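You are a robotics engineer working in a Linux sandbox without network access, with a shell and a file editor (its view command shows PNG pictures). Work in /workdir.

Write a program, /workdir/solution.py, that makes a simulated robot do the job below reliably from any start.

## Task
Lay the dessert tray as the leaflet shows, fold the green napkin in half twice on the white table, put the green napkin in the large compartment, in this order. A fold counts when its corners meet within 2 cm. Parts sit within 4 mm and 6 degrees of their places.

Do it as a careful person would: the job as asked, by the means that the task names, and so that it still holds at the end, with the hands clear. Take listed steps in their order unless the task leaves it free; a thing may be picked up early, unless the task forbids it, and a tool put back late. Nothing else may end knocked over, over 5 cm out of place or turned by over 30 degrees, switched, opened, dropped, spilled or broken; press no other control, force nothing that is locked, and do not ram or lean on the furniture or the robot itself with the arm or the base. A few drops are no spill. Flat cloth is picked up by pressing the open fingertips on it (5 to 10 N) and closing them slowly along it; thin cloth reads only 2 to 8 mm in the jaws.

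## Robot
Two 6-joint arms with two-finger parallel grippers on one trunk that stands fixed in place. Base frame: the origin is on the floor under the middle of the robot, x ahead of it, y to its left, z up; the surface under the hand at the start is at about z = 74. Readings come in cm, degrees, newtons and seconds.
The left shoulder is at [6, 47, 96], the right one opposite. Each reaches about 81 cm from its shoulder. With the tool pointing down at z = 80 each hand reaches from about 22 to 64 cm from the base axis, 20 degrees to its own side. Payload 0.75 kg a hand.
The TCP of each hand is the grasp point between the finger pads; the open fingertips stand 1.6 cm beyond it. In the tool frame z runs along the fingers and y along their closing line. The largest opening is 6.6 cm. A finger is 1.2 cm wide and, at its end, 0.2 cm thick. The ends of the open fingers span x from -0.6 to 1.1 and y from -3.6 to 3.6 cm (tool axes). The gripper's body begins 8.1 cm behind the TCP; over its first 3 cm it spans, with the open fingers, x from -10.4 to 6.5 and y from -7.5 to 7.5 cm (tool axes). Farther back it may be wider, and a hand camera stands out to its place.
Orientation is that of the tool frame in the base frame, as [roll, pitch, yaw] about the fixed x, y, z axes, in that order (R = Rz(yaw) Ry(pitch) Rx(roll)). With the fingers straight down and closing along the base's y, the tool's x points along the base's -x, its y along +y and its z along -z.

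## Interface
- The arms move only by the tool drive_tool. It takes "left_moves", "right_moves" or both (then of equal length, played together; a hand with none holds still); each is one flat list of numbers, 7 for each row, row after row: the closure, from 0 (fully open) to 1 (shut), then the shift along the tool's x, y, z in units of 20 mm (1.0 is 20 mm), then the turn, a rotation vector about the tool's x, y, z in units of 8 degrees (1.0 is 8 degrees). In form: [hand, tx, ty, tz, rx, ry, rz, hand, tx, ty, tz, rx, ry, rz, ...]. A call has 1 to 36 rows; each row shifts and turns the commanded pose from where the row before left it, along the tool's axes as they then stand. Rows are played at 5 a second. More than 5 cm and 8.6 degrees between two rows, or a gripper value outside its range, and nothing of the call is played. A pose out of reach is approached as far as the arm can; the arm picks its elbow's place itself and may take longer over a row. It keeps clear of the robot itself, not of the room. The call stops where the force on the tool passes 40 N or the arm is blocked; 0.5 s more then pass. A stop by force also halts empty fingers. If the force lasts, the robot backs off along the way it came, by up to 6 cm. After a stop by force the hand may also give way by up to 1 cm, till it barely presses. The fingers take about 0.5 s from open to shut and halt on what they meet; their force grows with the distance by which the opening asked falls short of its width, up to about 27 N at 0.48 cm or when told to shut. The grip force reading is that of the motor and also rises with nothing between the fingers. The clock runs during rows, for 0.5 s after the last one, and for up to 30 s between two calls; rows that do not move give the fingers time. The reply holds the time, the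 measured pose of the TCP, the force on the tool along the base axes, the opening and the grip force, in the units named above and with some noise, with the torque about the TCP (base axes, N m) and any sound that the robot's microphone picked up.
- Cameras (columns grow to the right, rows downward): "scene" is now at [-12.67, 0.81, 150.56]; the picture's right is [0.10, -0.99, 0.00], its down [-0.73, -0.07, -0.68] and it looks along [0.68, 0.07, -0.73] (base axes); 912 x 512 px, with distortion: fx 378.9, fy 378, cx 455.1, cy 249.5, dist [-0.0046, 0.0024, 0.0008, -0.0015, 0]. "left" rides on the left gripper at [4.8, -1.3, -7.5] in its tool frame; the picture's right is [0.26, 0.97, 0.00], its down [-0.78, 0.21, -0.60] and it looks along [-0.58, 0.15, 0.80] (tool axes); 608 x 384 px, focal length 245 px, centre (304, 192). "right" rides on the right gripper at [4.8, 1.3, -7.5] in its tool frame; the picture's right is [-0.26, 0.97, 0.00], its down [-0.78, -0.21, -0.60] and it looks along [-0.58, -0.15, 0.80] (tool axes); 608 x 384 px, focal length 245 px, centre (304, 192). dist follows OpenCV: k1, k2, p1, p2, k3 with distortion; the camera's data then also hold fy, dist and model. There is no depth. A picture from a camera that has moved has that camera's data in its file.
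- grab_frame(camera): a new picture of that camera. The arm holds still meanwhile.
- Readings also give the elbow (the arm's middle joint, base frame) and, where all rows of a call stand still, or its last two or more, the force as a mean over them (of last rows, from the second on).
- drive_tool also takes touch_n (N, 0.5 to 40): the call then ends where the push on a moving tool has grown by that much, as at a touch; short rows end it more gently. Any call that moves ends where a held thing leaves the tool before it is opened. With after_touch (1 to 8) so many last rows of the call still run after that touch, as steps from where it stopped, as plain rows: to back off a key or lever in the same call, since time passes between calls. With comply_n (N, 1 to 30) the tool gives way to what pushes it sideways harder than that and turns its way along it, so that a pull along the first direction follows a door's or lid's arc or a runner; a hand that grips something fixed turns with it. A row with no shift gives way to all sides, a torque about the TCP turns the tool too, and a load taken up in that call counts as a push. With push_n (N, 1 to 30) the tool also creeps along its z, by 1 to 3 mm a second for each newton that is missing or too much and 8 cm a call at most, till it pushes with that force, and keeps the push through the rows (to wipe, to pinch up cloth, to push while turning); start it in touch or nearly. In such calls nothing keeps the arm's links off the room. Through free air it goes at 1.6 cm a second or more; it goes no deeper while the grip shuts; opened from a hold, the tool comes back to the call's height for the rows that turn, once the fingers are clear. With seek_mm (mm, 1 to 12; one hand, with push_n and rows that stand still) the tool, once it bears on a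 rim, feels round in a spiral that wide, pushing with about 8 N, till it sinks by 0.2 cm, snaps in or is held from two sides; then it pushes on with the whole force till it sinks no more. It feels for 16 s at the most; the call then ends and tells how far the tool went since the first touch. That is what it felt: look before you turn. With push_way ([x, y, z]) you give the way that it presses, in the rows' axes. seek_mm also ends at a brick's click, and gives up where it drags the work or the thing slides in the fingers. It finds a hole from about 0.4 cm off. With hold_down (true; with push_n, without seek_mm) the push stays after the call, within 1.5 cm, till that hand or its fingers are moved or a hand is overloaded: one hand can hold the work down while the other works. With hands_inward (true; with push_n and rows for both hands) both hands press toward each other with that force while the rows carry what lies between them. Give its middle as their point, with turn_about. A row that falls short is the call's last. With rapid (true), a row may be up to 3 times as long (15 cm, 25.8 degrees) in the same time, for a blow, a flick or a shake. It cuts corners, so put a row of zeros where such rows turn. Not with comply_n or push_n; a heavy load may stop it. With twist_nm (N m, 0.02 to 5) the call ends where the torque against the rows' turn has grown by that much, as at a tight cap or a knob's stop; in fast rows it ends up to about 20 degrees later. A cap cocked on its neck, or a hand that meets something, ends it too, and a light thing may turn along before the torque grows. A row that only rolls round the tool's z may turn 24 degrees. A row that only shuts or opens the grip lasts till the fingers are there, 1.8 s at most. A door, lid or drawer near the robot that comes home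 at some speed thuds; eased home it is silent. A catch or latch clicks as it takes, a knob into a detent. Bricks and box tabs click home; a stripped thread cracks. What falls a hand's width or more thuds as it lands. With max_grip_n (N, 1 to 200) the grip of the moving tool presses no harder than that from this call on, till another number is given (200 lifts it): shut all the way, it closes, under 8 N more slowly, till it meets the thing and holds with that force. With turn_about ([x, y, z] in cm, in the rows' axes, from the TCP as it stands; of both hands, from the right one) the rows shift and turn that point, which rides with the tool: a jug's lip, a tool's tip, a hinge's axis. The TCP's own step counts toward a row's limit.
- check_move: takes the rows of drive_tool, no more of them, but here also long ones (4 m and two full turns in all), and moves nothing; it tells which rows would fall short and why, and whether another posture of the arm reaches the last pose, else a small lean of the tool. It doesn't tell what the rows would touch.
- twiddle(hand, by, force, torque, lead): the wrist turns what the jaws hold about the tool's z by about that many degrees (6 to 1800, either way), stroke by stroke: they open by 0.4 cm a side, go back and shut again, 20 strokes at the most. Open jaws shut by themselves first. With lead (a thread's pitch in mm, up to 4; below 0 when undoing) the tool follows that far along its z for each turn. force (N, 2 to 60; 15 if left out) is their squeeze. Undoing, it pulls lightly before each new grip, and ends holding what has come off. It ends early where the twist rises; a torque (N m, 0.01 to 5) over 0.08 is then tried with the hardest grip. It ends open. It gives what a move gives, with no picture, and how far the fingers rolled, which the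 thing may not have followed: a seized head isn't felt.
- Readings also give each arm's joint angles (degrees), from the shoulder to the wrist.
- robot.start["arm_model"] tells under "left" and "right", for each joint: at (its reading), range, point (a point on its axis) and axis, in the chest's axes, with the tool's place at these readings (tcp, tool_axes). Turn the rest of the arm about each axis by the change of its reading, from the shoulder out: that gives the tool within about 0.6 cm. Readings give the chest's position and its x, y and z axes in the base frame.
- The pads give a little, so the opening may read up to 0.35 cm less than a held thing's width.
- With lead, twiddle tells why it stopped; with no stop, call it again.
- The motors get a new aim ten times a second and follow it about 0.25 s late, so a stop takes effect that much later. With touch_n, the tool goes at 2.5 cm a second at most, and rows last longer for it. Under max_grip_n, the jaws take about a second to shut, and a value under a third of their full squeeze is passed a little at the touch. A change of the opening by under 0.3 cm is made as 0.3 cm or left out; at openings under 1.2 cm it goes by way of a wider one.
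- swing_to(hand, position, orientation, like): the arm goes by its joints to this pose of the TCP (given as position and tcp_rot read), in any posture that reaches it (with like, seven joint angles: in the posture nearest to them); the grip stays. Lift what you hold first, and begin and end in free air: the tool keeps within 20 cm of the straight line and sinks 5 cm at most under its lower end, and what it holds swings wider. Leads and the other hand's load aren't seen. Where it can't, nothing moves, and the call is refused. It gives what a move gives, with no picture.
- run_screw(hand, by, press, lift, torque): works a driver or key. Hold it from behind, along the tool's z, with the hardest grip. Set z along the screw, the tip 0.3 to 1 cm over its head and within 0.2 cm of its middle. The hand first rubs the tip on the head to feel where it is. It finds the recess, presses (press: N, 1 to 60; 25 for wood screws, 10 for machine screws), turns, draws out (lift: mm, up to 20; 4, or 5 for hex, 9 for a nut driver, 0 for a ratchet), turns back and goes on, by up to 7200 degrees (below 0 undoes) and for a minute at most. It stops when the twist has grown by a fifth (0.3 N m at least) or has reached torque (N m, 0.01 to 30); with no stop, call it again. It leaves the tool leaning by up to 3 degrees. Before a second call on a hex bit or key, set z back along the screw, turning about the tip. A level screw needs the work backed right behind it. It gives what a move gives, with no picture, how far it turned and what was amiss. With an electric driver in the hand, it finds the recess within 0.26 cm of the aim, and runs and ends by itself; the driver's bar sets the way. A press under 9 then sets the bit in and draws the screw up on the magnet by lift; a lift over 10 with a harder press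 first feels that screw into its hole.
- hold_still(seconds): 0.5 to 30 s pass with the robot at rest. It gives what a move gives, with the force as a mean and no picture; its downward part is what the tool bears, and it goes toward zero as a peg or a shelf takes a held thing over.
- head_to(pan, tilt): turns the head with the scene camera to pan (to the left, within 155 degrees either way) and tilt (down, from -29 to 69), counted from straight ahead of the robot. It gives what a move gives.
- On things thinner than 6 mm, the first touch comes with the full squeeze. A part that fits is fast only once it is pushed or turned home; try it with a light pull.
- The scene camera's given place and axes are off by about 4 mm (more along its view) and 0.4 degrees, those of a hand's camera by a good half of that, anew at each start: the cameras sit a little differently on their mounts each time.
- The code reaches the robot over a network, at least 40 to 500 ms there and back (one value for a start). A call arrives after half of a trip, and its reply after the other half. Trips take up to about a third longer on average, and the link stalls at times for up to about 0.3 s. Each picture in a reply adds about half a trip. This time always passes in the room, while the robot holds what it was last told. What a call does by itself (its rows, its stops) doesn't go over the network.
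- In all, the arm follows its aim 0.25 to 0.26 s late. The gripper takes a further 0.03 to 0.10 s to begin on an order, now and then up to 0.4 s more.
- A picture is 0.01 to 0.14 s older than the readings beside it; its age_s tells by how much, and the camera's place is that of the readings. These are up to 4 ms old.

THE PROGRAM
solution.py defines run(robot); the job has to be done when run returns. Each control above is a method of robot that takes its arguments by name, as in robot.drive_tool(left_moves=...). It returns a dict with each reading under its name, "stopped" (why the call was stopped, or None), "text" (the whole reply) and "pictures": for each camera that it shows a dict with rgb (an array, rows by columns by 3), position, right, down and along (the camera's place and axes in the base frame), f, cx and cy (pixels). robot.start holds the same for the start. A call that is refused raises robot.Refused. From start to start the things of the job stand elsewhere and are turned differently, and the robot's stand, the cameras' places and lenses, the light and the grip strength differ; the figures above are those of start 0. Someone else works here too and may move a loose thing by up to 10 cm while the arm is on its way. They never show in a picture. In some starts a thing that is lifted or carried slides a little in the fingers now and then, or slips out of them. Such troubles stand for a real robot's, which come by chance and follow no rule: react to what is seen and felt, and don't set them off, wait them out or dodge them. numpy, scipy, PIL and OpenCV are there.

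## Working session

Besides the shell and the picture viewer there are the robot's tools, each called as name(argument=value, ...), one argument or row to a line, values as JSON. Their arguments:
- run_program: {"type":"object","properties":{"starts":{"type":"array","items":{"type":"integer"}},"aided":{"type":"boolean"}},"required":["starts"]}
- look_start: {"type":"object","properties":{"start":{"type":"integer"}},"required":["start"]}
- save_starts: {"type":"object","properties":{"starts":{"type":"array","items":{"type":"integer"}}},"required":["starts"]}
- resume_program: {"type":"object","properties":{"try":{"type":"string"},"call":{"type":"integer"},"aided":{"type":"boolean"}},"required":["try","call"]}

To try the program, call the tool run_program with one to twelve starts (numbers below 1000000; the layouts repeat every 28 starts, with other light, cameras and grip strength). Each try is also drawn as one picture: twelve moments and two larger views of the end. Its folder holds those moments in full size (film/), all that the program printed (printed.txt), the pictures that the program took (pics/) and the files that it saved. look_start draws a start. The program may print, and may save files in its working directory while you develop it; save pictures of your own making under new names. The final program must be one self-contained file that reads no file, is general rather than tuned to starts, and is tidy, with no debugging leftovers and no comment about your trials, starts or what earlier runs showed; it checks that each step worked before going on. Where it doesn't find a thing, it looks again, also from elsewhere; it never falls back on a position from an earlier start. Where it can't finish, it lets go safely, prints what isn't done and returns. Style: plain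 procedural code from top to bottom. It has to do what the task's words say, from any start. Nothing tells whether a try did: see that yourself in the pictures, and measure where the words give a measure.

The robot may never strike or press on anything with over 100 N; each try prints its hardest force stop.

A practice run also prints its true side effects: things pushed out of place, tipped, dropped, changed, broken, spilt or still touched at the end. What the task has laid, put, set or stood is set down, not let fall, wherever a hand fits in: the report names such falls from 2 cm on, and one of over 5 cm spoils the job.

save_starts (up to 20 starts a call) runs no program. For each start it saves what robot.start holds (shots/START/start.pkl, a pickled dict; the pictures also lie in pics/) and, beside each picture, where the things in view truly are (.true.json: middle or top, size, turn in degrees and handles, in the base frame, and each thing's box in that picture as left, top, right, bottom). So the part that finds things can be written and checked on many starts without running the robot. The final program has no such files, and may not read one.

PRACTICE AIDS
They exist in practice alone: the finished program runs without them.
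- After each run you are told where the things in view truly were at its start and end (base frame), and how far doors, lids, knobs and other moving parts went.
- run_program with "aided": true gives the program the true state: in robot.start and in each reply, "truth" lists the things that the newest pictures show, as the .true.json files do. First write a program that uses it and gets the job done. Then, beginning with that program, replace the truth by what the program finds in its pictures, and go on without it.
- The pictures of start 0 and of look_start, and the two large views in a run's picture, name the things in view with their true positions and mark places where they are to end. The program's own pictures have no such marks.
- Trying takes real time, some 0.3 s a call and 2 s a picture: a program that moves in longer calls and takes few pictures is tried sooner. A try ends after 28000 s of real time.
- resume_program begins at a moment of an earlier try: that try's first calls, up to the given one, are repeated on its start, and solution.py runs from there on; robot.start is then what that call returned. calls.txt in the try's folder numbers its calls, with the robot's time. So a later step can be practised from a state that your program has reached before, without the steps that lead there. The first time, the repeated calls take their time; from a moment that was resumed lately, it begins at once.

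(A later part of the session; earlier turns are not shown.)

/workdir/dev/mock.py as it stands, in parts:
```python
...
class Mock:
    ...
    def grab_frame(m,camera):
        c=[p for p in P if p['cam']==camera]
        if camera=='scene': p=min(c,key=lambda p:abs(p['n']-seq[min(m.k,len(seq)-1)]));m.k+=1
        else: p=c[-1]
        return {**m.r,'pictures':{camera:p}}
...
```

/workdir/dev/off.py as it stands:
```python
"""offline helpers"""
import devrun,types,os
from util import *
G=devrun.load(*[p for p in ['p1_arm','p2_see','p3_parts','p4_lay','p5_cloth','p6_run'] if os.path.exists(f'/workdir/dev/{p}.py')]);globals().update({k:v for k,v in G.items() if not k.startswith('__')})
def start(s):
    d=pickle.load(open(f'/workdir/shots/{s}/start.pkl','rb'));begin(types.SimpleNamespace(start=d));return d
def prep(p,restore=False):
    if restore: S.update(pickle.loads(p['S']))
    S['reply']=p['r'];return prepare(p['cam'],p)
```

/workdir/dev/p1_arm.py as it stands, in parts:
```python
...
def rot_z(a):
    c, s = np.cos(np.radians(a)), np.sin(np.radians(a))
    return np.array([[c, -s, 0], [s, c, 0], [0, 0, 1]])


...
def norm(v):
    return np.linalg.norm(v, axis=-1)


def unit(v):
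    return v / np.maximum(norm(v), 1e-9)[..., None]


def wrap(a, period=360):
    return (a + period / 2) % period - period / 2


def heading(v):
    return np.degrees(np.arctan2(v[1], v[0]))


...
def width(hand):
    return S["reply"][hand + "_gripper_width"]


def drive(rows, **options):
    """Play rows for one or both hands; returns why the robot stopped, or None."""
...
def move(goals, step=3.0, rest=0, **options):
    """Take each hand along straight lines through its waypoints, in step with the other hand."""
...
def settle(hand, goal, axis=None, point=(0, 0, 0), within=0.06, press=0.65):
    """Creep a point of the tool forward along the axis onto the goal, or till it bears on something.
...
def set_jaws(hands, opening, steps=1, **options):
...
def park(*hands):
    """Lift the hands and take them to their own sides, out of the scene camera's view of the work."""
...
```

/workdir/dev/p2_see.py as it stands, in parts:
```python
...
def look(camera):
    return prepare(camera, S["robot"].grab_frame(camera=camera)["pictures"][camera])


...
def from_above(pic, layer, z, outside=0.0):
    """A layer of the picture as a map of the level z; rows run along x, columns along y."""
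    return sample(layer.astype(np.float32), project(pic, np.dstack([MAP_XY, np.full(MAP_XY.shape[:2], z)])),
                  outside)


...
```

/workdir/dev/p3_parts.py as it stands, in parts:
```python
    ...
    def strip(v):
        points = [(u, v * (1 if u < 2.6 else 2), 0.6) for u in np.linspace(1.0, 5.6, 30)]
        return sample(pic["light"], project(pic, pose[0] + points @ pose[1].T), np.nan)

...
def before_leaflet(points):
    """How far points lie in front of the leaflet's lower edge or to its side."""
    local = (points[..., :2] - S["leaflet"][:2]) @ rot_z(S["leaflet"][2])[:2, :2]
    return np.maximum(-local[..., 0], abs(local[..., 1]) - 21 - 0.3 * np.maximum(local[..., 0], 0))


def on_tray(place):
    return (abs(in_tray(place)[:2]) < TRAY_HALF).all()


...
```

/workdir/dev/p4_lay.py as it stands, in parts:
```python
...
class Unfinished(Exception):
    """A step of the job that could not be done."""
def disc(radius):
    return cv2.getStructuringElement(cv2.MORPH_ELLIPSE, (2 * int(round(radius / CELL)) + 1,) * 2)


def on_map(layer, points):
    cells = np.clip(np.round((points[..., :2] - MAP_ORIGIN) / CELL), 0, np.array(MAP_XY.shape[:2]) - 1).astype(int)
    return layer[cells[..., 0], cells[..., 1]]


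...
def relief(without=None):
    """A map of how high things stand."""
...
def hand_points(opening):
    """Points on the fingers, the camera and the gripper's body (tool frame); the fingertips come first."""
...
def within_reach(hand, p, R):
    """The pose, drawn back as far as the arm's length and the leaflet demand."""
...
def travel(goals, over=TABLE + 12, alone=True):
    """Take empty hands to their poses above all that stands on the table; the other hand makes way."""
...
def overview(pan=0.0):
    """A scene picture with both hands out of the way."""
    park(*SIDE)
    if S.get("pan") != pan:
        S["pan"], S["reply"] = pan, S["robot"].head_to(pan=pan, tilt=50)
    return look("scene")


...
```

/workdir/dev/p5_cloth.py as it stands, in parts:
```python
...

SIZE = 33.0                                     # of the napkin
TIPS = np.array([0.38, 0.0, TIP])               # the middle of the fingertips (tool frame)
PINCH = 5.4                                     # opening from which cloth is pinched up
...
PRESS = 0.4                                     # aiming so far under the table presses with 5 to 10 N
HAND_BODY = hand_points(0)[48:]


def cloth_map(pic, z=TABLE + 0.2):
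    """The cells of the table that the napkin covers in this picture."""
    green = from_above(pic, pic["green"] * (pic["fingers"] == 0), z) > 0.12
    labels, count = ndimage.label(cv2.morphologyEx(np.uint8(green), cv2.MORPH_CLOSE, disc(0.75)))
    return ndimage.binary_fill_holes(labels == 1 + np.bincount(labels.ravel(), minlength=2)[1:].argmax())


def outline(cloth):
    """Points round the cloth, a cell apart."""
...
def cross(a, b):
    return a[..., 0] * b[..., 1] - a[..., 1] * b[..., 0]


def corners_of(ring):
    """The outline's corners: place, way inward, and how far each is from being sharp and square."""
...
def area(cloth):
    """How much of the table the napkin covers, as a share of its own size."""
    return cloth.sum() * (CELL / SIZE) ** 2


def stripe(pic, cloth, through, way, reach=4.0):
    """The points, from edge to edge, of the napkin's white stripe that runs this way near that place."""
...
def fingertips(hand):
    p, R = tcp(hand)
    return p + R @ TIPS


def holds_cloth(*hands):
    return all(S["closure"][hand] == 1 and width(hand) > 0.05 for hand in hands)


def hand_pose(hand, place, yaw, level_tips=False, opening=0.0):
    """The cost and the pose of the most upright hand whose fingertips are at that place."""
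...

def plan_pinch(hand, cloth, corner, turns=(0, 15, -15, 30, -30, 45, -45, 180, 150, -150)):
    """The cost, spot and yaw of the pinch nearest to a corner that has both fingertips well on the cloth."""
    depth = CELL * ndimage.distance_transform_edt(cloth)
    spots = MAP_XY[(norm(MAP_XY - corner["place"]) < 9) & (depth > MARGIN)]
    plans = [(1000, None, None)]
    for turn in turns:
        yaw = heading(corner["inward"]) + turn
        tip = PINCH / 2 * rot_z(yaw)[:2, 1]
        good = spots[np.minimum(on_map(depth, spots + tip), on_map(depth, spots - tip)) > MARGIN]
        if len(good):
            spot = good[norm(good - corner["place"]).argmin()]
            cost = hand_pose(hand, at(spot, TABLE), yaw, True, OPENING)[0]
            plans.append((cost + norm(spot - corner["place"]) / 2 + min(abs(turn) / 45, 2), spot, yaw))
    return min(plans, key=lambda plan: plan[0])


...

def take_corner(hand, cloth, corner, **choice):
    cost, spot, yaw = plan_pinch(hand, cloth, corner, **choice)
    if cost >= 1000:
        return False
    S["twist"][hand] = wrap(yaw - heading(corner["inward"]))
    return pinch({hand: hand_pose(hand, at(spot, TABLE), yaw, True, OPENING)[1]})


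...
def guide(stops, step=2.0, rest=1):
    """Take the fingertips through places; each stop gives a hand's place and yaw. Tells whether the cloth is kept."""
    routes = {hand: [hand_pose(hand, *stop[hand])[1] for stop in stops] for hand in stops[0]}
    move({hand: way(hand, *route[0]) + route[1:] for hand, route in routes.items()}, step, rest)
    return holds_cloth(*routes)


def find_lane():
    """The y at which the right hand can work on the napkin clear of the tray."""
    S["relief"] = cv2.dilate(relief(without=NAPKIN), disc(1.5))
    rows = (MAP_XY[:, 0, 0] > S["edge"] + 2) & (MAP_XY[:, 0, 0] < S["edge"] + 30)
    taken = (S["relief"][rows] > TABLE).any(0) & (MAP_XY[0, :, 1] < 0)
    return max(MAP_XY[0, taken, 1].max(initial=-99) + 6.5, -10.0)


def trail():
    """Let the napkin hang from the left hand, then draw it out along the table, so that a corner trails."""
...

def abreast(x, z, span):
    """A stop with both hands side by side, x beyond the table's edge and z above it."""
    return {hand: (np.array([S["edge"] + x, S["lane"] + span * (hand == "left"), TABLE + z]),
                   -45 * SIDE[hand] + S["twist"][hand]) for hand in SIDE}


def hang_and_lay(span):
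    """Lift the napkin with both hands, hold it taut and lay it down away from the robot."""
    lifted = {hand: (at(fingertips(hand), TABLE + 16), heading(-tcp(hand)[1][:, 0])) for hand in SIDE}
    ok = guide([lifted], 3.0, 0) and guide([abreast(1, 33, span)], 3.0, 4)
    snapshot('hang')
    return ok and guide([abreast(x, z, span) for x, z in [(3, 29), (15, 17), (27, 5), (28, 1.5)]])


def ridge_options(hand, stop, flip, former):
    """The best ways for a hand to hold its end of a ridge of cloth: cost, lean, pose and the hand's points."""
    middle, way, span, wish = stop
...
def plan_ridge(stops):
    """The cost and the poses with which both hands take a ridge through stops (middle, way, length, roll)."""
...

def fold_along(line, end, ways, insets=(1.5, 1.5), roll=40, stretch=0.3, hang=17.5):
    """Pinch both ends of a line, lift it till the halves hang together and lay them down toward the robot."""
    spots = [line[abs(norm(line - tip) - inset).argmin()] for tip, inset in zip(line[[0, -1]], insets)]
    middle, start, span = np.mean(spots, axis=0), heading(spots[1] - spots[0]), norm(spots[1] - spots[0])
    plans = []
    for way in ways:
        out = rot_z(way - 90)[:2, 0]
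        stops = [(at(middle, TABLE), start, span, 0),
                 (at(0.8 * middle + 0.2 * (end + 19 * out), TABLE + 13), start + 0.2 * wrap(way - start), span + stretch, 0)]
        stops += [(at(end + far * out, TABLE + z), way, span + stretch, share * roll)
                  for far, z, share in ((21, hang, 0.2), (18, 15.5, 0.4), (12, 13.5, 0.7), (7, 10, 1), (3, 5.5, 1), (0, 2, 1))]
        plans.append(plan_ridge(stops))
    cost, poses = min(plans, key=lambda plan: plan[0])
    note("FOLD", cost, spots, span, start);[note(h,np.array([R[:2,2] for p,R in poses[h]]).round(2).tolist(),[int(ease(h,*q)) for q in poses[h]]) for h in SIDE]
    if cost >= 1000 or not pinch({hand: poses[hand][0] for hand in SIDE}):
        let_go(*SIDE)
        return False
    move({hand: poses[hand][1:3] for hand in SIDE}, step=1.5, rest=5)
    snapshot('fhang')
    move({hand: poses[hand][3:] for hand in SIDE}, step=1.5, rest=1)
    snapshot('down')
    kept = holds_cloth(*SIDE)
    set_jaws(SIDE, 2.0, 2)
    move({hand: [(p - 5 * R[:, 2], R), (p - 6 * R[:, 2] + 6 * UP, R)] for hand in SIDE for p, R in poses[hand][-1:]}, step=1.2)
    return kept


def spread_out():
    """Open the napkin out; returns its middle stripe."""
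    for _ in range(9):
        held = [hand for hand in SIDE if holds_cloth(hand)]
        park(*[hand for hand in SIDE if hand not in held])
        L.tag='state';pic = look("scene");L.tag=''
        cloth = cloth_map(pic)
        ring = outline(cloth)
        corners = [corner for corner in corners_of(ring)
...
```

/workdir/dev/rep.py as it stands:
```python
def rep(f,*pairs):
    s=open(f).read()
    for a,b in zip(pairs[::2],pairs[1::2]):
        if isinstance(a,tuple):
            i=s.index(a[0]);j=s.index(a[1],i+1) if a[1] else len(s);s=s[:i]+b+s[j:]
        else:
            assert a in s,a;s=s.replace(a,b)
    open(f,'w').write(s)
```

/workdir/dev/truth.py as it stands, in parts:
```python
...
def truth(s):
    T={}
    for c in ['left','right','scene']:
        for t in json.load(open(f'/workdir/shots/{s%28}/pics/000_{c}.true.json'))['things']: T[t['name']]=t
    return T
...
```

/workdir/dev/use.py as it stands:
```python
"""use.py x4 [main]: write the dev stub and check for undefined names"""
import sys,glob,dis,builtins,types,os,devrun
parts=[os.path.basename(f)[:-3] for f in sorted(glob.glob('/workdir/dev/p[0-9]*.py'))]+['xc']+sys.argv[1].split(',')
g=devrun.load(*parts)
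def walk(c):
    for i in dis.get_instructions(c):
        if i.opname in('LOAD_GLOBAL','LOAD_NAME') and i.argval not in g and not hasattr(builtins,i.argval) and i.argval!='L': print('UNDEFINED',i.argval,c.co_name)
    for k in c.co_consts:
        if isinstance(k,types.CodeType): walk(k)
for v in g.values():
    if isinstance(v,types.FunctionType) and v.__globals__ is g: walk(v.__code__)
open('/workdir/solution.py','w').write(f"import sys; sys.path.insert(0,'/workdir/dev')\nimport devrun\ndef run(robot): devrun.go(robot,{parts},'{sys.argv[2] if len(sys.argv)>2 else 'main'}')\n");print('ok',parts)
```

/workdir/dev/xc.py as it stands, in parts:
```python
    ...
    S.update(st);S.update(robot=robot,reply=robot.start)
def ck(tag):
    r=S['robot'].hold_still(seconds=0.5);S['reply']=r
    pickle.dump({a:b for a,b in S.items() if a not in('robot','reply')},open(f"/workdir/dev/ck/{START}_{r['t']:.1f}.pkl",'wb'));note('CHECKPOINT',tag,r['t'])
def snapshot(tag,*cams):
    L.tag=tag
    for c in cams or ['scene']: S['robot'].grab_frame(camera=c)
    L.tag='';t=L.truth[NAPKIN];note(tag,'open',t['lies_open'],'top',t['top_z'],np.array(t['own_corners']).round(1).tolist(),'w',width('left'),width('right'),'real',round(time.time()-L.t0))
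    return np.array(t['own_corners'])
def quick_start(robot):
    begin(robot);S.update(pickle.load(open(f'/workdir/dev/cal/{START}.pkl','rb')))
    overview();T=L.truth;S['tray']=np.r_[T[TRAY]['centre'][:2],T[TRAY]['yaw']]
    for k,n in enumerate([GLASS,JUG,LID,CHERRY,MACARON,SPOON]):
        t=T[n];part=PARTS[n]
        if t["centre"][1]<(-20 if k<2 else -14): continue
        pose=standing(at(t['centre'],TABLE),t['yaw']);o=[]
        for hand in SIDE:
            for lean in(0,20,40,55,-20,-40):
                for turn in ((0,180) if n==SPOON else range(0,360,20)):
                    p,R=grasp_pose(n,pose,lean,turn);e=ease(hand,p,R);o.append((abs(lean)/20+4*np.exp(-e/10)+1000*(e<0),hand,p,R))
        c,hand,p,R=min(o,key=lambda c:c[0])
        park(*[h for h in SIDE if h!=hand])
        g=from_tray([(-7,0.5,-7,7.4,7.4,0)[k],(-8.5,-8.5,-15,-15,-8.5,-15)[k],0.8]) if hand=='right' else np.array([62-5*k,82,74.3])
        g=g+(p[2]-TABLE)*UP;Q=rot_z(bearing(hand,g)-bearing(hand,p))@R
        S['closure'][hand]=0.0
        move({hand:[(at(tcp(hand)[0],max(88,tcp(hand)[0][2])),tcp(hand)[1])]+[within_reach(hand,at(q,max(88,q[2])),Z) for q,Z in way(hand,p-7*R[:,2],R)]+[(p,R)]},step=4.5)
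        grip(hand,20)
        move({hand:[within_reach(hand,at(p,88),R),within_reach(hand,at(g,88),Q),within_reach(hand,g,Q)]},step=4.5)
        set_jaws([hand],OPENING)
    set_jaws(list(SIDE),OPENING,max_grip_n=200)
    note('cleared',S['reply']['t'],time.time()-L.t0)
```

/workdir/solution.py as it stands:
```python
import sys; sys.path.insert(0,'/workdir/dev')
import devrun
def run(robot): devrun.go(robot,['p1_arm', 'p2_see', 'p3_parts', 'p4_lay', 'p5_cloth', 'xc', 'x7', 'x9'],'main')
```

```bash
cd /workdir/dev; cp p5_cloth.py old5b.txt; python - <<'E'
s=open('p5_cloth.py').read()
def cut(s,name,new):
    a=s.index(f'def {name}(');b=s.find('\n\n\n',a);b=len(s)-1 if b<0 else b
    return s[:a]+new.strip('\n')+s[b:]
s=s.replace("SIZE = 33.0 ","SIZE = 33.4 ")
s=cut(s,'pinch','''
def hover(poses, cloth):
    """Bring the open hands over their poses; returns their pictures, or None if the napkin lies otherwise now."""
    for hand in poses:
        S["closure"][hand] = 1 - PINCH / OPENING
    travel({hand: within_reach(hand, p + 4.5 * UP - R[:, 2], R) for hand, (p, R) in poses.items()}, alone=False)
    L.tag='above'
    pics = {hand: look(hand) for hand in poses}
    L.tag=''
    for hand, pic in pics.items():
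        shown = (from_above(pic, pic["fingers"], TABLE, 1) == 0) & (norm(MAP_XY - poses[hand][0][:2]) < 12)
        differ = (cloth_map(pic) != cloth) & shown
        note("differ", CELL * ndimage.distance_transform_edt(differ).max())
        if cv2.erode(np.uint8(differ), disc(1.25)).any():
            return None
    return pics


def pinch(poses, exact=False):
    """Press the open fingertips on the cloth and close them along it; tells whether it is held."""
    move({hand: [(p + (1.2 if exact else 0.8) * UP, R)] for hand, (p, R) in poses.items()}, step=1.2, rest=1)
    for hand, (p, R) in poses.items() if exact else []:
        settle(hand, p + 0.7 * UP, -UP, within=0.1, press=1.4)
    free = {hand: S["reply"][hand + "_force"][2] for hand in poses}
    move({hand: [(p - PRESS * UP, R)] for hand, (p, R) in poses.items()}, step=0.5, rest=1)
    for _ in range(2):
        light = [hand for hand in poses if S["reply"][hand + "_force"][2] - free[hand] < 5]
        if light:
            drive({hand: [np.r_[S["closure"][hand], -0.2 * UP @ poses[hand][1], 0, 0, 0]] for hand in light})
    [note("press", hand, "lean", int(np.degrees(np.arcsin(-R[2, 0]))), "f", S["reply"][hand + "_force"][2] - free[hand], (fingertips(hand) - p - R @ TIPS) @ rot_z(heading(-R[:, 0]))) for hand, (p, R) in poses.items()]
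    if set_jaws(poses, 0, 4):
        set_jaws(poses, 0)
    [note("shut", hand, width(hand), (fingertips(hand) - p - R @ TIPS) @ rot_z(heading(-R[:, 0]))) for hand, (p, R) in poses.items()]
    move({hand: [(tcp(hand)[0] + (2 + PRESS) * UP, R)] for hand, (p, R) in poses.items()}, step=1.0)
    return holds_cloth(*poses)
''')
s=cut(s,'take_corner','''
def take_corners(cloth, corners, turns):
    """Pinch up a corner with each of these hands; tells whether they are held."""
    poses = {}
    for hand, corner in corners.items():
        cost, spot, yaw = plan_pinch(hand, cloth, corner, turns)
        if cost >= 1000:
            return False
        S["twist"][hand] = wrap(yaw - heading(corner["inward"]))
        poses[hand] = hand_pose(hand, at(spot, TABLE), yaw, True, OPENING)[1]
    return bool(hover(poses, cloth)) and pinch(poses)
''')
s=s.replace('def plan_pinch(hand, cloth, corner, turns=(0, 15, -15, 30, -30, 45, -45, 180, 150, -150)):','def plan_pinch(hand, cloth, corner, turns):').replace('yaw = heading(corner["inward"]) + turn\n','yaw = heading(corner["inward"]) + SIDE[hand] * turn\n')
s=s.replace('HAND_BODY = hand_points(0)[48:]\n','''HAND_BODY = hand_points(0)[48:]
ANY_TURN = (0, 15, -15, 30, -30, 45, -45, 180, 150, -150)      # of the left hand from a corner's bisector
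ALONG_SIDE = (-45,)                             # the jaws close along the napkin's side edge
''')
s=cut(s,'abreast','''
def abreast(x, z, span):
    """A stop with both hands side by side, z above the table."""
    return {hand: (np.array([x, S["lane"] + span * (hand == "left"), TABLE + z]), -45 * SIDE[hand] + S["twist"][hand])
            for hand in SIDE}
''')
s=cut(s,'hang_and_lay','''
def hang_and_lay(span):
    """Lift the napkin with both hands, hold it taut and lay it down away from the robot."""
    lifted = {hand: (at(fingertips(hand), TABLE + 16), heading(-tcp(hand)[1][:, 0])) for hand in SIDE}
    near, far = S["edge"] + 1, min(S["edge"] + 32, S["far"])
    ok = guide([lifted], 3.0, 0) and guide([abreast(near + 2, 33, span)], 3.0, 3)
    snapshot('hang')
    path = [(0, 29), (0.05, 26.3), (0.25, 25), (0.48, 22), (0.7, 16), (0.9, 8), (1, 1.5)]
    return ok and guide([abreast(near + share * (far - near), z, span) for share, z in path], 2.5)
''')
s=cut(s,'find_lane','''
def find_room():
    """Note the y at which the right hand can work clear of the tray, and how far out both hands can go."""
    S["relief"] = cv2.dilate(relief(without=NAPKIN), disc(1.5))
    rows = (MAP_XY[:, 0, 0] > S["edge"] + 2) & (MAP_XY[:, 0, 0] < S["edge"] + 30)
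    taken = (S["relief"][rows] > TABLE).any(0) & (MAP_XY[0, :, 1] < 0)
    S["lane"] = max(MAP_XY[0, taken, 1].max(initial=-99) + 6.5, -6.0)
    S["far"] = min(60, 45.5 + before_leaflet(np.linspace([50, -10], [50, 30])).min())
''')
s=cut(s,'fold_along','''
def fold_along(cloth, spots, span, end, ways, sense, travel_by):
    """Pinch a stripe at two spots, lift it till the halves hang together and lay them down on their side.

    The ridge comes to lie at end, along one of the ways; with sense 1 it is drawn toward the robot, with -1 away.
    """
    middle, start, length = np.mean(spots, axis=0), heading(spots[1] - spots[0]), norm(spots[1] - spots[0])
    path = [(travel_by, 17, 0.2), (travel_by - 1, 15, 0.3), (travel_by - 4.5, 13.9, 0.5), (travel_by / 2 + 2, 13.1, 0.7),
            (10, 11.8, 0.9), (6, 9, 1), (2, 5, 1), (0, 1.5, 1)]
    plans = []
    for way in ways:
        back = sense * rot_z(way - 90)[:2, 0]
        stops = [(at(middle, TABLE), start, length, 0),
                 (at(0.8 * middle + 0.2 * (end + 19 * back), TABLE + 13), start + 0.2 * wrap(way - start), span, 0)]
        stops += [(at(end + far * back, TABLE + z), way, span, 40 * sense * roll) for far, z, roll in path]
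        plans.append((*plan_ridge(stops), back))
    cost, poses, back = min(plans, key=lambda plan: plan[0])
    note("FOLD", cost, np.array(spots).ravel(), length, start, heading(back), [[int(np.degrees(np.arcsin(R[:2,2]@back))) for p,R in poses[h][2::3]] for h in SIDE])
    pics = cost < 1000 and hover({hand: poses[hand][0] for hand in SIDE}, cloth)
    if not pics:
        return False
    aims, aside = {}, rot_z(start)[:, 1]
    for hand, spot in zip(("right", "left"), spots):
        line = stripe(pics[hand], cloth_map(pics[hand]), spot, start, 2.5)
        line = line[abs((line - spot) @ rot_z(start)[:2, 0]) < 1.0]
        if len(line) == 0:
            return False
        aims[hand] = poses[hand][0][0] + np.median((line - spot) @ aside[:2]) * aside, poses[hand][0][1]
        note("aim", hand, aims[hand][0] + aims[hand][1] @ TIPS, np.median((line - spot) @ aside[:2]))
    rel('fpre',start+90)
    if pinch(aims, exact=True):
        rel('fheld',start+90)
        move({hand: poses[hand][1:3] for hand in SIDE}, step=1.5, rest=5)
    rel('fhang',heading(back))
    if holds_cloth(*SIDE):
        move({hand: poses[hand][3:] for hand in SIDE}, step=1.5, rest=1)
    rel('fdown',heading(back))
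    if not holds_cloth(*SIDE):
        return False
    set_jaws(SIDE, 2.0, 2)
    move({hand: [(p - 5 * R[:, 2] - at(back, 0), R), (p - 6 * R[:, 2] + 6 * UP, R)]
          for hand in SIDE for p, R in poses[hand][-1:]}, step=1.2)
    rel('ffree',heading(back))
    return True
''')
s=cut(s,'spread_out','''
def middle_stripe(pic, cloth):
    """The stripe across the middle of the napkin, if that lies open enough to be folded along it."""
    ring, middle = outline(cloth), MAP_XY[cloth].mean(0)
    if area(cloth) < 0.66:
        return None
    near = np.median(ring[(abs(ring[:, 1] - middle[1]) < 12) & (ring[:, 0] < middle[0]), 0])
    line = stripe(pic, cloth, np.array([near + 15.5, middle[1]]), 90)
    chord = line[-1] - line[0]
    depths = [CELL * on_map(cloth, line[k] + np.outer(np.arange(0, 20, CELL), s * rot_z(heading(chord))[:2, 1])).sum()
              for k in (24, -25) for s in (1, -1)]
    note("STRIPE", norm(chord), np.ptp(cross(line, unit(chord))), np.array(depths), heading(chord))
    if norm(chord) > 31.3 and np.ptp(cross(line, unit(chord))) < 1.5 and min(depths[::2]) > 13 and min(depths) > 10:
        return line
    return None


def spread_out():
    """Open the napkin out; returns the cells that it covers and its middle stripe."""
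    passes = 0
    for _ in range(12):
        held = [hand for hand in SIDE if holds_cloth(hand)]
        park(*[hand for hand in SIDE if hand not in held])
        L.tag='state'
        pic = look("scene")
        L.tag=''
        cloth = cloth_map(pic)
        ring = outline(cloth)
        corners = [corner for corner in corners_of(ring)
                   if all(norm(corner["place"] - fingertips(hand)[:2]) > 12 for hand in held)]
        note("STATE", held, area(cloth), [(c['place'].round().tolist(), int(c['angle'])) for c in corners])
        line = None if held else middle_stripe(pic, cloth)
        if line is not None:
            return cloth, line
        near = {hand: {"place": ring[(ring @ [1, -SIDE[hand]]).argmin()], "inward": unit(np.array([1, -SIDE[hand]]))}
                for hand in SIDE}
        apart = near["left"]["place"] - near["right"]["place"]
        if (not held and passes < 3 and area(cloth) > 0.5 and 24 < norm(apart) < 36
                and all(plan_pinch(hand, cloth, near[hand], ALONG_SIDE)[0] < 100 for hand in SIDE)):
            passes += 1
            if take_corners(cloth, near, ALONG_SIDE):
                hang_and_lay(np.clip(hands_apart() + 2, 26, 30.3))
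            let_go(*SIDE)
        elif not held:
            passes = 0
            tips = corners + [{"place": p, "inward": unit(ring.mean(0) - p)} for p in ring[::20]]
            tip = min(tips, key=lambda tip: plan_pinch("left", cloth, tip, ANY_TURN)[0] - norm(tip["place"] - ring.mean(0)))
            if not (take_corners(cloth, {"left": tip}, ANY_TURN) and trail()):
                let_go("left")
        else:
            both = len(held) == 2
            hand, other, turns = ("left", "right", ALONG_SIDE) if both else ("right", "left", ANY_TURN)

            def cost(corner):
                far = norm(corner["place"] - fingertips(other)[:2])
                return ((abs(far - 28) if both else -far) / 2 + abs(corner["angle"] - 90) / 10 + 2 * corner["blunt"]
                        + plan_pinch(hand, cloth, corner, turns)[0] / 2)

            corner = min(corners, key=cost, default=None)
            going = (corner and cost(corner) < 100 and area(cloth) < 0.56 and (not both or let_go(hand) or True)
                     and take_corners(cloth, {hand: corner}, turns)
                     and hang_and_lay(min(hands_apart() + 2, 30) if both else min(hands_apart() + 4, 39)))
            if both or not going:
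                let_go(*SIDE)
    raise Unfinished("the napkin could not be spread out")
''')
s=cut(s,'let_go','''
def hands_apart():
    return norm(fingertips("left") - fingertips("right"))


def let_go(*hands):
    """Lower what these hands hold to the table, open them and lift them clear."""
    high = [hand for hand in hands if holds_cloth(hand) and fingertips(hand)[2] > TABLE + 4]
    if high:
        guide([{hand: (at(np.maximum(fingertips(hand)[:2], [S["edge"] + 16, S["lane"] + 8]), z), heading(-tcp(hand)[1][:, 0]))
                for hand in high} for z in (fingertips(high[0])[2], TABLE + 3.5)])
    set_jaws(hands, PINCH, 3)
    move({hand: [within_reach(hand, tcp(hand)[0] + 5 * UP - 2 * tcp(hand)[1][:, 2], tcp(hand)[1])] for hand in hands}, step=1.5)
''')
s=s.replace('''    return bool(hover(poses, cloth)) and pinch(poses)''','''    return bool(hover(poses, cloth) or 1) and pinch(poses)''')
open('p5_cloth.py','w').write(s)
E
cat > x7.py <<'E'
def rect(cloth):
    m,s,a=cv2.minAreaRect(MAP_XY[cloth].astype(np.float32));k=round(a/90);return np.array(m),np.array(s[::-1] if k%2 else s),a-90*k
def gaps(tag):
    park(*SIDE);C=snapshot(tag);note('GAPS',tag,np.array([norm(C[i]-C[j]) for i,j in((0,1),(1,2),(2,3),(3,0),(0,2),(1,3))]).round(1));ck(tag);return C
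def corners(cam='scene'):
    S['robot'].grab_frame(camera=cam);return np.array(L.truth[NAPKIN]['own_corners'])
def rel(tag,inward):
    L.tag=tag;C=corners();L.tag='';D=(C-(fingertips('right')+fingertips('left'))/2*[1,1,0])@rot_z(inward);note(tag,' along',D[:,0].round(1),'aside',D[:,1].round(1),'z',(D[:,2]-TABLE).round(1),width('left'),width('right'),hands_apart())
def second():
    pic=look('scene');cloth=cloth_map(pic);m,s,a=rect(cloth);note('rect',m,s,a)
    line=stripe(pic,cloth,m,a);spots=[line[abs(norm(line-line[0])-d).argmin()] for d in(2.0,13.0)]
    ok=fold_along(cloth,spots,11.3,np.array([min(S['edge']+27,54,S['far']-4),S['lane']+4]),[55,65],-1,24)
    gaps('fold2');return ok
def main(robot):
    quick_start(robot);S.update(twist={});find_room();note('lane',S['lane'],S['far'])
    cloth,line=spread_out();ck('spread')
    spots=[line[abs(norm(line-tip)-1.5).argmin()] for tip in line[[0,-1]]];x=max(35,S['edge']+5)
    ok=fold_along(cloth,spots,30.0,np.array([x,S['lane']+10]),[90,100],1,min(25,S['far']-x))
    gaps('fold1')
    if ok: second()
E
python - <<'E'
from rep import rep
rep('xc.py',"for k,n in enumerate([GLASS,JUG,LID,CHERRY,MACARON,SPOON]):\n        t=T[n]","for k,n in list(enumerate([GLASS,JUG,LID,CHERRY,MACARON,SPOON]))*2:\n        if k==0 and S['reply']['t']>8: overview()\n        t=T[n]")
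E
python use.py x7; grep -E "STATE|fold1" ../runs/020_start3/out.txt | cut -c1-60
```

```text
ok ['p1_arm', 'p2_see', 'p3_parts', 'p4_lay', 'p5_cloth', 'xc', 'x7']
39 STATE [] 0.28 [([44.0, 9.0], 121), ([49.0, 4.0], 110), ([
50 STATE ['left'] 0.38 [([25.0, 4.0], 109), ([43.0, 4.0], 89
62 STATE ['left', 'right'] 0.46 [([39.0, 10.0], 119), ([37.0
76 STATE ['left', 'right'] 0.78 [([31.0, -9.0], 100), ([29.0
80 STATE [] 0.77 [([31.0, -9.0], 100), ([54.0, -7.0], 96), (
98 fold1 open 0.49 top 75.7 [[46.7, -12.8, 74.1], [49.6, -13
98 GAPS fold1 [ 3.  33.3  0.7 32.7 32.9 33.2]
99 CHECKPOINT fold1 245.8
```

```bash
cd /workdir/dev; python - <<'E'
from rep import rep
rep('xc.py','''if t["centre"][1]<(-20 if k<2 else -14): continue''','''if t["centre"][1]<(-20 if k<2 else -14) or t["centre"][1]>60 or on_tray(np.array(t["centre"])): continue''',"set_jaws([hand],OPENING)\n","set_jaws([hand],OPENING)\n        if hand=='left': t['centre'][1]=80\n")
rep('p5_cloth.py',"bool(hover(poses, cloth) or 1)","bool(hover(poses, cloth))","disc(1.25)).any()","disc(3.0)).any()")
E
python use.py x7; python mock.py 3 020_start3 39 39 39 50 62 80 80 80 80 80 80 98 | cut -c1-170 | grep -v -E "press|shut|along"
```

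```text
ok ['p1_arm', 'p2_see', 'p3_parts', 'p4_lay', 'p5_cloth', 'xc', 'x7']
in spread_out
    raise Unfinished("the napkin could not be spread out")
Unfinished: the napkin could not be spread out

  mock: ease left -15 [ 27.47  68.24 100.63]
  mock: ease left -7 [47.09 81.38 76.27]
  mock: ease left -7 [47.09 81.38 76.27]
  mock: ease left -7 [ 27.08  67.6  100.72]
66 cleared 147.6 0.72
66 lane -6.0 60
68 STATE [] 0.35 [([25.0, 4.0], 109), ([43.0, 4.0], 89), ([49.0, 32.0], 66)]
70 differ 1.58
80 STATE ['left'] 0.42 [([39.0, 10.0], 119), ([50.0, -7.0], 81), ([53.0, -8.0], 74), ([58.0, 26.0], 122), ([37.0, 19.0], 93)]
82 differ 1.03
91 hang open 0.21 top 80.9 [[56.7, 10.4, 74.1], [50.6, 3.6, 74.6], [45.9, 7.7, 76.0], [56.3, 22.3, 74.1]] w 0.2 0.2 real 2
93 STATE ['left', 'right'] 0.7 [([31.0, -9.0], 100), ([29.0, 23.0], 96)]
97 STATE [] 0.7 [([31.0, -9.0], 100), ([54.0, -7.0], 96), ([54.0, 25.0], 76), ([29.0, 23.0], 96)]
97 STRIPE 31.45 0.79 [16.5   7.75 15.75  9.5 ] 94.49
100 differ 0.0
100 differ 2.24
109 hang open 0.21 top 80.9 [[56.7, 10.4, 74.1], [50.6, 3.6, 74.6], [45.9, 7.7, 76.0], [56.3, 22.3, 74.1]] w 0.2 0.2 real 3
114 STATE [] 0.7 [([31.0, -9.0], 100), ([54.0, -7.0], 96), ([54.0, 25.0], 76), ([29.0, 23.0], 96)]
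114 STRIPE 31.45 0.79 [16.5   7.75 15.75  9.5 ] 94.49
117 differ 0.0
117 differ 2.24
126 hang open 0.21 top 80.9 [[56.7, 10.4, 74.1], [50.6, 3.6, 74.6], [45.9, 7.7, 76.0], [56.3, 22.3, 74.1]] w 0.2 0.2 real 4
131 STATE [] 0.48 [([34.0, -12.0], 87), ([49.0, -13.0], 102), ([51.0, 20.0], 93), ([35.0, 20.0], 87)]
133 differ 0.71
143 STATE ['left'] 0.48 [([34.0, -12.0], 87), ([49.0, -13.0], 102), ([51.0, 20.0], 93), ([35.0, 20.0], 87)]
145 differ 0.35
154 hang open 0.21 top 80.9 [[56.7, 10.4, 74.1], [50.6, 3.6, 74.6], [45.9, 7.7, 76.0], [56.3, 22.3, 74.1]] w 0.2 0.2 real 6
156 STATE ['left', 'right'] 0.48 [([34.0, -12.0], 87), ([51.0, 20.0], 93), ([35.0, 20.0], 87)]
160 differ 0.71
169 hang open 0.21 top 80.9 [[56.7, 10.4, 74.1], [50.6, 3.6, 74.6], [45.9, 7.7, 76.0], [56.3, 22.3, 74.1]] w 0.2 0.2 real 6
174 STATE [] 0.48 [([34.0, -12.0], 87), ([49.0, -13.0], 102), ([51.0, 20.0], 93), ([35.0, 20.0], 87)]
176 differ 0.71
186 STATE ['left'] 0.48 [([34.0, -12.0], 87), ([49.0, -13.0], 102), ([51.0, 20.0], 93), ([35.0, 20.0], 87)]
188 differ 0.35
197 hang open 0.21 top 80.9 [[56.7, 10.4, 74.1], [50.6, 3.6, 74.6], [45.9, 7.7, 76.0], [56.3, 22.3, 74.1]] w 0.2 0.2 real 8
199 STATE ['left', 'right'] 0.48 [([34.0, -12.0], 87), ([51.0, 20.0], 93), ([35.0, 20.0], 87)]
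203 differ 0.71
212 hang open 0.21 top 80.9 [[56.7, 10.4, 74.1], [50.6, 3.6, 74.6], [45.9, 7.7, 76.0], [56.3, 22.3, 74.1]] w 0.2 0.2 real 8
217 STATE [] 0.48 [([34.0, -12.0], 87), ([49.0, -13.0], 102), ([51.0, 20.0], 93), ([35.0, 20.0], 87)]
219 differ 0.71
Traceback (most recent call last):
  File "/workdir/dev/devrun.py", line 33, in go
    try: g[main](L)
         ~~~~~~~^^^
  File "x7.py", line 16, in main
    cloth,line=spread_out();ck('spread')
               ~~~~~~~~~~^^
  File "p5_cloth.py", line 365, in spread_out
    raise Unfinished("the napkin could not be spread out")
Unfinished: the napkin could not be spread out
real 9
```

```bash
cd /workdir/dev; grep -E "STATE" ../runs/020_start19/out.txt | tail -1 | cut -c1-60; python top.py 020_start3 80 020_start19 103
```

```text
103 STATE [] 0.8 [([30.0, -12.0], 86), ([57.0, -8.0], 125), 
```

View /workdir/dev/a.png

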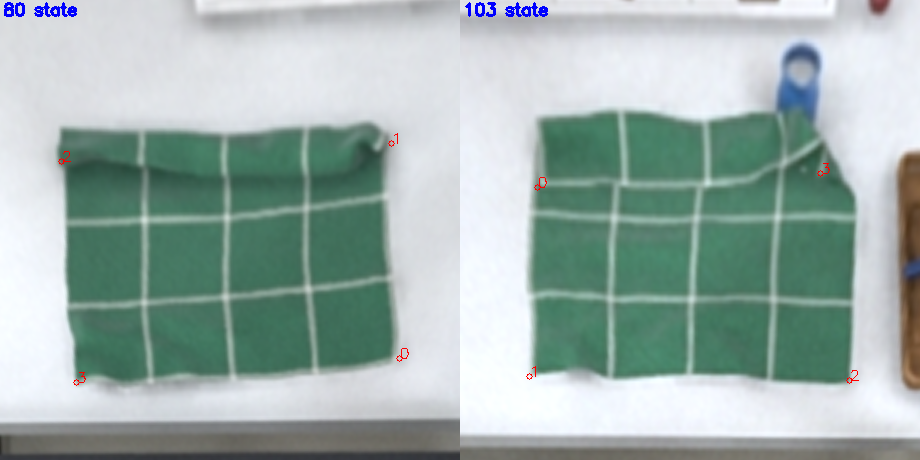

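```bash
cd /workdir/dev; python - <<'E'
from rep import rep
rep('p5_cloth.py',"area(cloth) < 0.66","area(cloth) < 0.62","min(depths) > 10","min(depths) > 7",
"def hang_and_lay(span):","def hang_and_lay(span, release=True):",
"min(S[\"edge\"] + 32, S[\"far\"])","min(S[\"edge\"] + 31, S[\"far\"] - 2)",
"    return ok and guide([abreast(near + share * (far - near), z, span) for share, z in path], 2.5)\n",
"""    ok = ok and guide([abreast(near + share * (far - near), z, span) for share, z in path], 2.5)
    if ok and release:
        set_jaws(SIDE, 2.0, 2)
        guide([abreast(far + 3, 1.0, span), abreast(far + 3, 5, span)], 1.5, 0)
    return ok
""",
"min(hands_apart() + 4, 39)))","min(hands_apart() + 4, 39), both))","area(cloth) < 0.56 and","area(cloth) < 0.52 and")
E
python use.py x7; python mock.py 3 020_start3 39 39 39 80 80 80 80 80 80 98 | cut -c1-170 | grep -v -E "press|shut|along"
```

```text
ok ['p1_arm', 'p2_see', 'p3_parts', 'p4_lay', 'p5_cloth', 'xc', 'x7']
  mock: ease left -15 [ 27.47  68.24 100.63]
  mock: ease left -7 [47.09 81.38 76.27]
  mock: ease left -7 [47.09 81.38 76.27]
  mock: ease left -7 [ 27.08  67.6  100.72]
66 cleared 147.6 0.91
66 lane -6.0 60
68 STATE [] 0.7 [([31.0, -9.0], 100), ([54.0, -7.0], 96), ([54.0, 25.0], 76), ([29.0, 23.0], 96)]
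68 STRIPE 31.45 0.79 [16.5   7.75 15.75  9.5 ] 94.49
69 CHECKPOINT spread 151.7
69 FOLD 7.68 [46.79 -6.31 44.5  22.07] 28.47 94.6 0.0 [[29, 29, 39], [28, 29, 39]]
72 differ 1.35
72 differ 0.25
74 fold1 open 0.21 top 80.9 [[56.7, 10.4, 74.1], [50.6, 3.6, 74.6], [45.9, 7.7, 76.0], [56.3, 22.3, 74.1]] w 5.4 5.4 real 4
74 GAPS fold1 [ 9.1  6.4 18.  11.9 11.3 19.6]
75 CHECKPOINT fold1 172.1
real 4
```

```bash
cd /workdir/dev; python - <<'E'
from rep import rep
rep('mock.py',"else: p=c[-1]","else: p=min(c,key=lambda p:norm(np.array(p['r'][camera+'_position'])-m.r[camera+'_position']))")
E
rm -f ck/3_151.7.pkl ck/3_172.1.pkl; sed -i 's#^def ck(tag):#def ck(tag):\n    if "/tmp/" in os.getcwd(): return#' xc.py; python mock.py 3 020_start3 39 39 39 80 80 80 80 80 80 98 | cut -c1-170 | grep -v -E "press|shut|along" | tail -n +8
```

```text
68 STRIPE 31.45 0.79 [16.5   7.75 15.75  9.5 ] 94.49
68 FOLD 7.68 [46.79 -6.31 44.5  22.07] 28.47 94.6 0.0 [[29, 29, 39], [28, 29, 39]]
71 differ 3.26
73 fold1 open 0.21 top 80.9 [[56.7, 10.4, 74.1], [50.6, 3.6, 74.6], [45.9, 7.7, 76.0], [56.3, 22.3, 74.1]] w 5.4 5.4 real 4
73 GAPS fold1 [ 9.1  6.4 18.  11.9 11.3 19.6]
real 4
```

```bash
cd /workdir/dev; python - <<'E'
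from rep import rep
rep('mock.py',"else: p=min(c,key=lambda p:norm(","else: p=min(c,key=lambda p:100*(p['tag']!='above')+abs(p['n']-seq[min(m.k-1,len(seq)-1)]-3)+0*norm(")
E
python mock.py 3 020_start3 39 39 39 80 80 80 80 80 80 98 | cut -c1-170 | grep -v -E "press|shut|along" | tail -n +8
```

```text
68 STRIPE 31.45 0.79 [16.5   7.75 15.75  9.5 ] 94.49
68 FOLD 7.68 [46.79 -6.31 44.5  22.07] 28.47 94.6 0.0 [[29, 29, 39], [28, 29, 39]]
71 differ 0.5
71 differ 0.5
71 aim right [46.79 -6.31 74.13] -0.0
71 aim left [44.49 22.07 74.  ] 0.01
94 fold1 open 0.21 top 80.9 [[56.7, 10.4, 74.1], [50.6, 3.6, 74.6], [45.9, 7.7, 76.0], [56.3, 22.3, 74.1]] w 2.0 2.0 real 3
94 GAPS fold1 [ 9.1  6.4 18.  11.9 11.3 19.6]
95 rect [43.    3.62] [17.73 33.06] -3.07
95 FOLD 46.0 [36.62  3.96 47.66  3.84] 11.04 -0.63 155.0 [[0, 9, -19], [0, 18, 0]]
98 differ 0.25
98 differ 0.25
98 aim right [36.62  3.71 74.35] -0.25
98 aim left [47.66  3.59 74.13] -0.25
121 fold2 open 0.21 top 80.9 [[56.7, 10.4, 74.1], [50.6, 3.6, 74.6], [45.9, 7.7, 76.0], [56.3, 22.3, 74.1]] w 2.0 2.0 real 4
121 GAPS fold2 [ 9.1  6.4 18.  11.9 11.3 19.6]
real 4
```

```bash
cd /workdir/dev; sed -i 's/    for _ in range(12):/    for _ in range(8):/' p5_cloth.py; python use.py x7
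```

```text
ok ['p1_arm', 'p2_see', 'p3_parts', 'p4_lay', 'p5_cloth', 'xc', 'x7']
```

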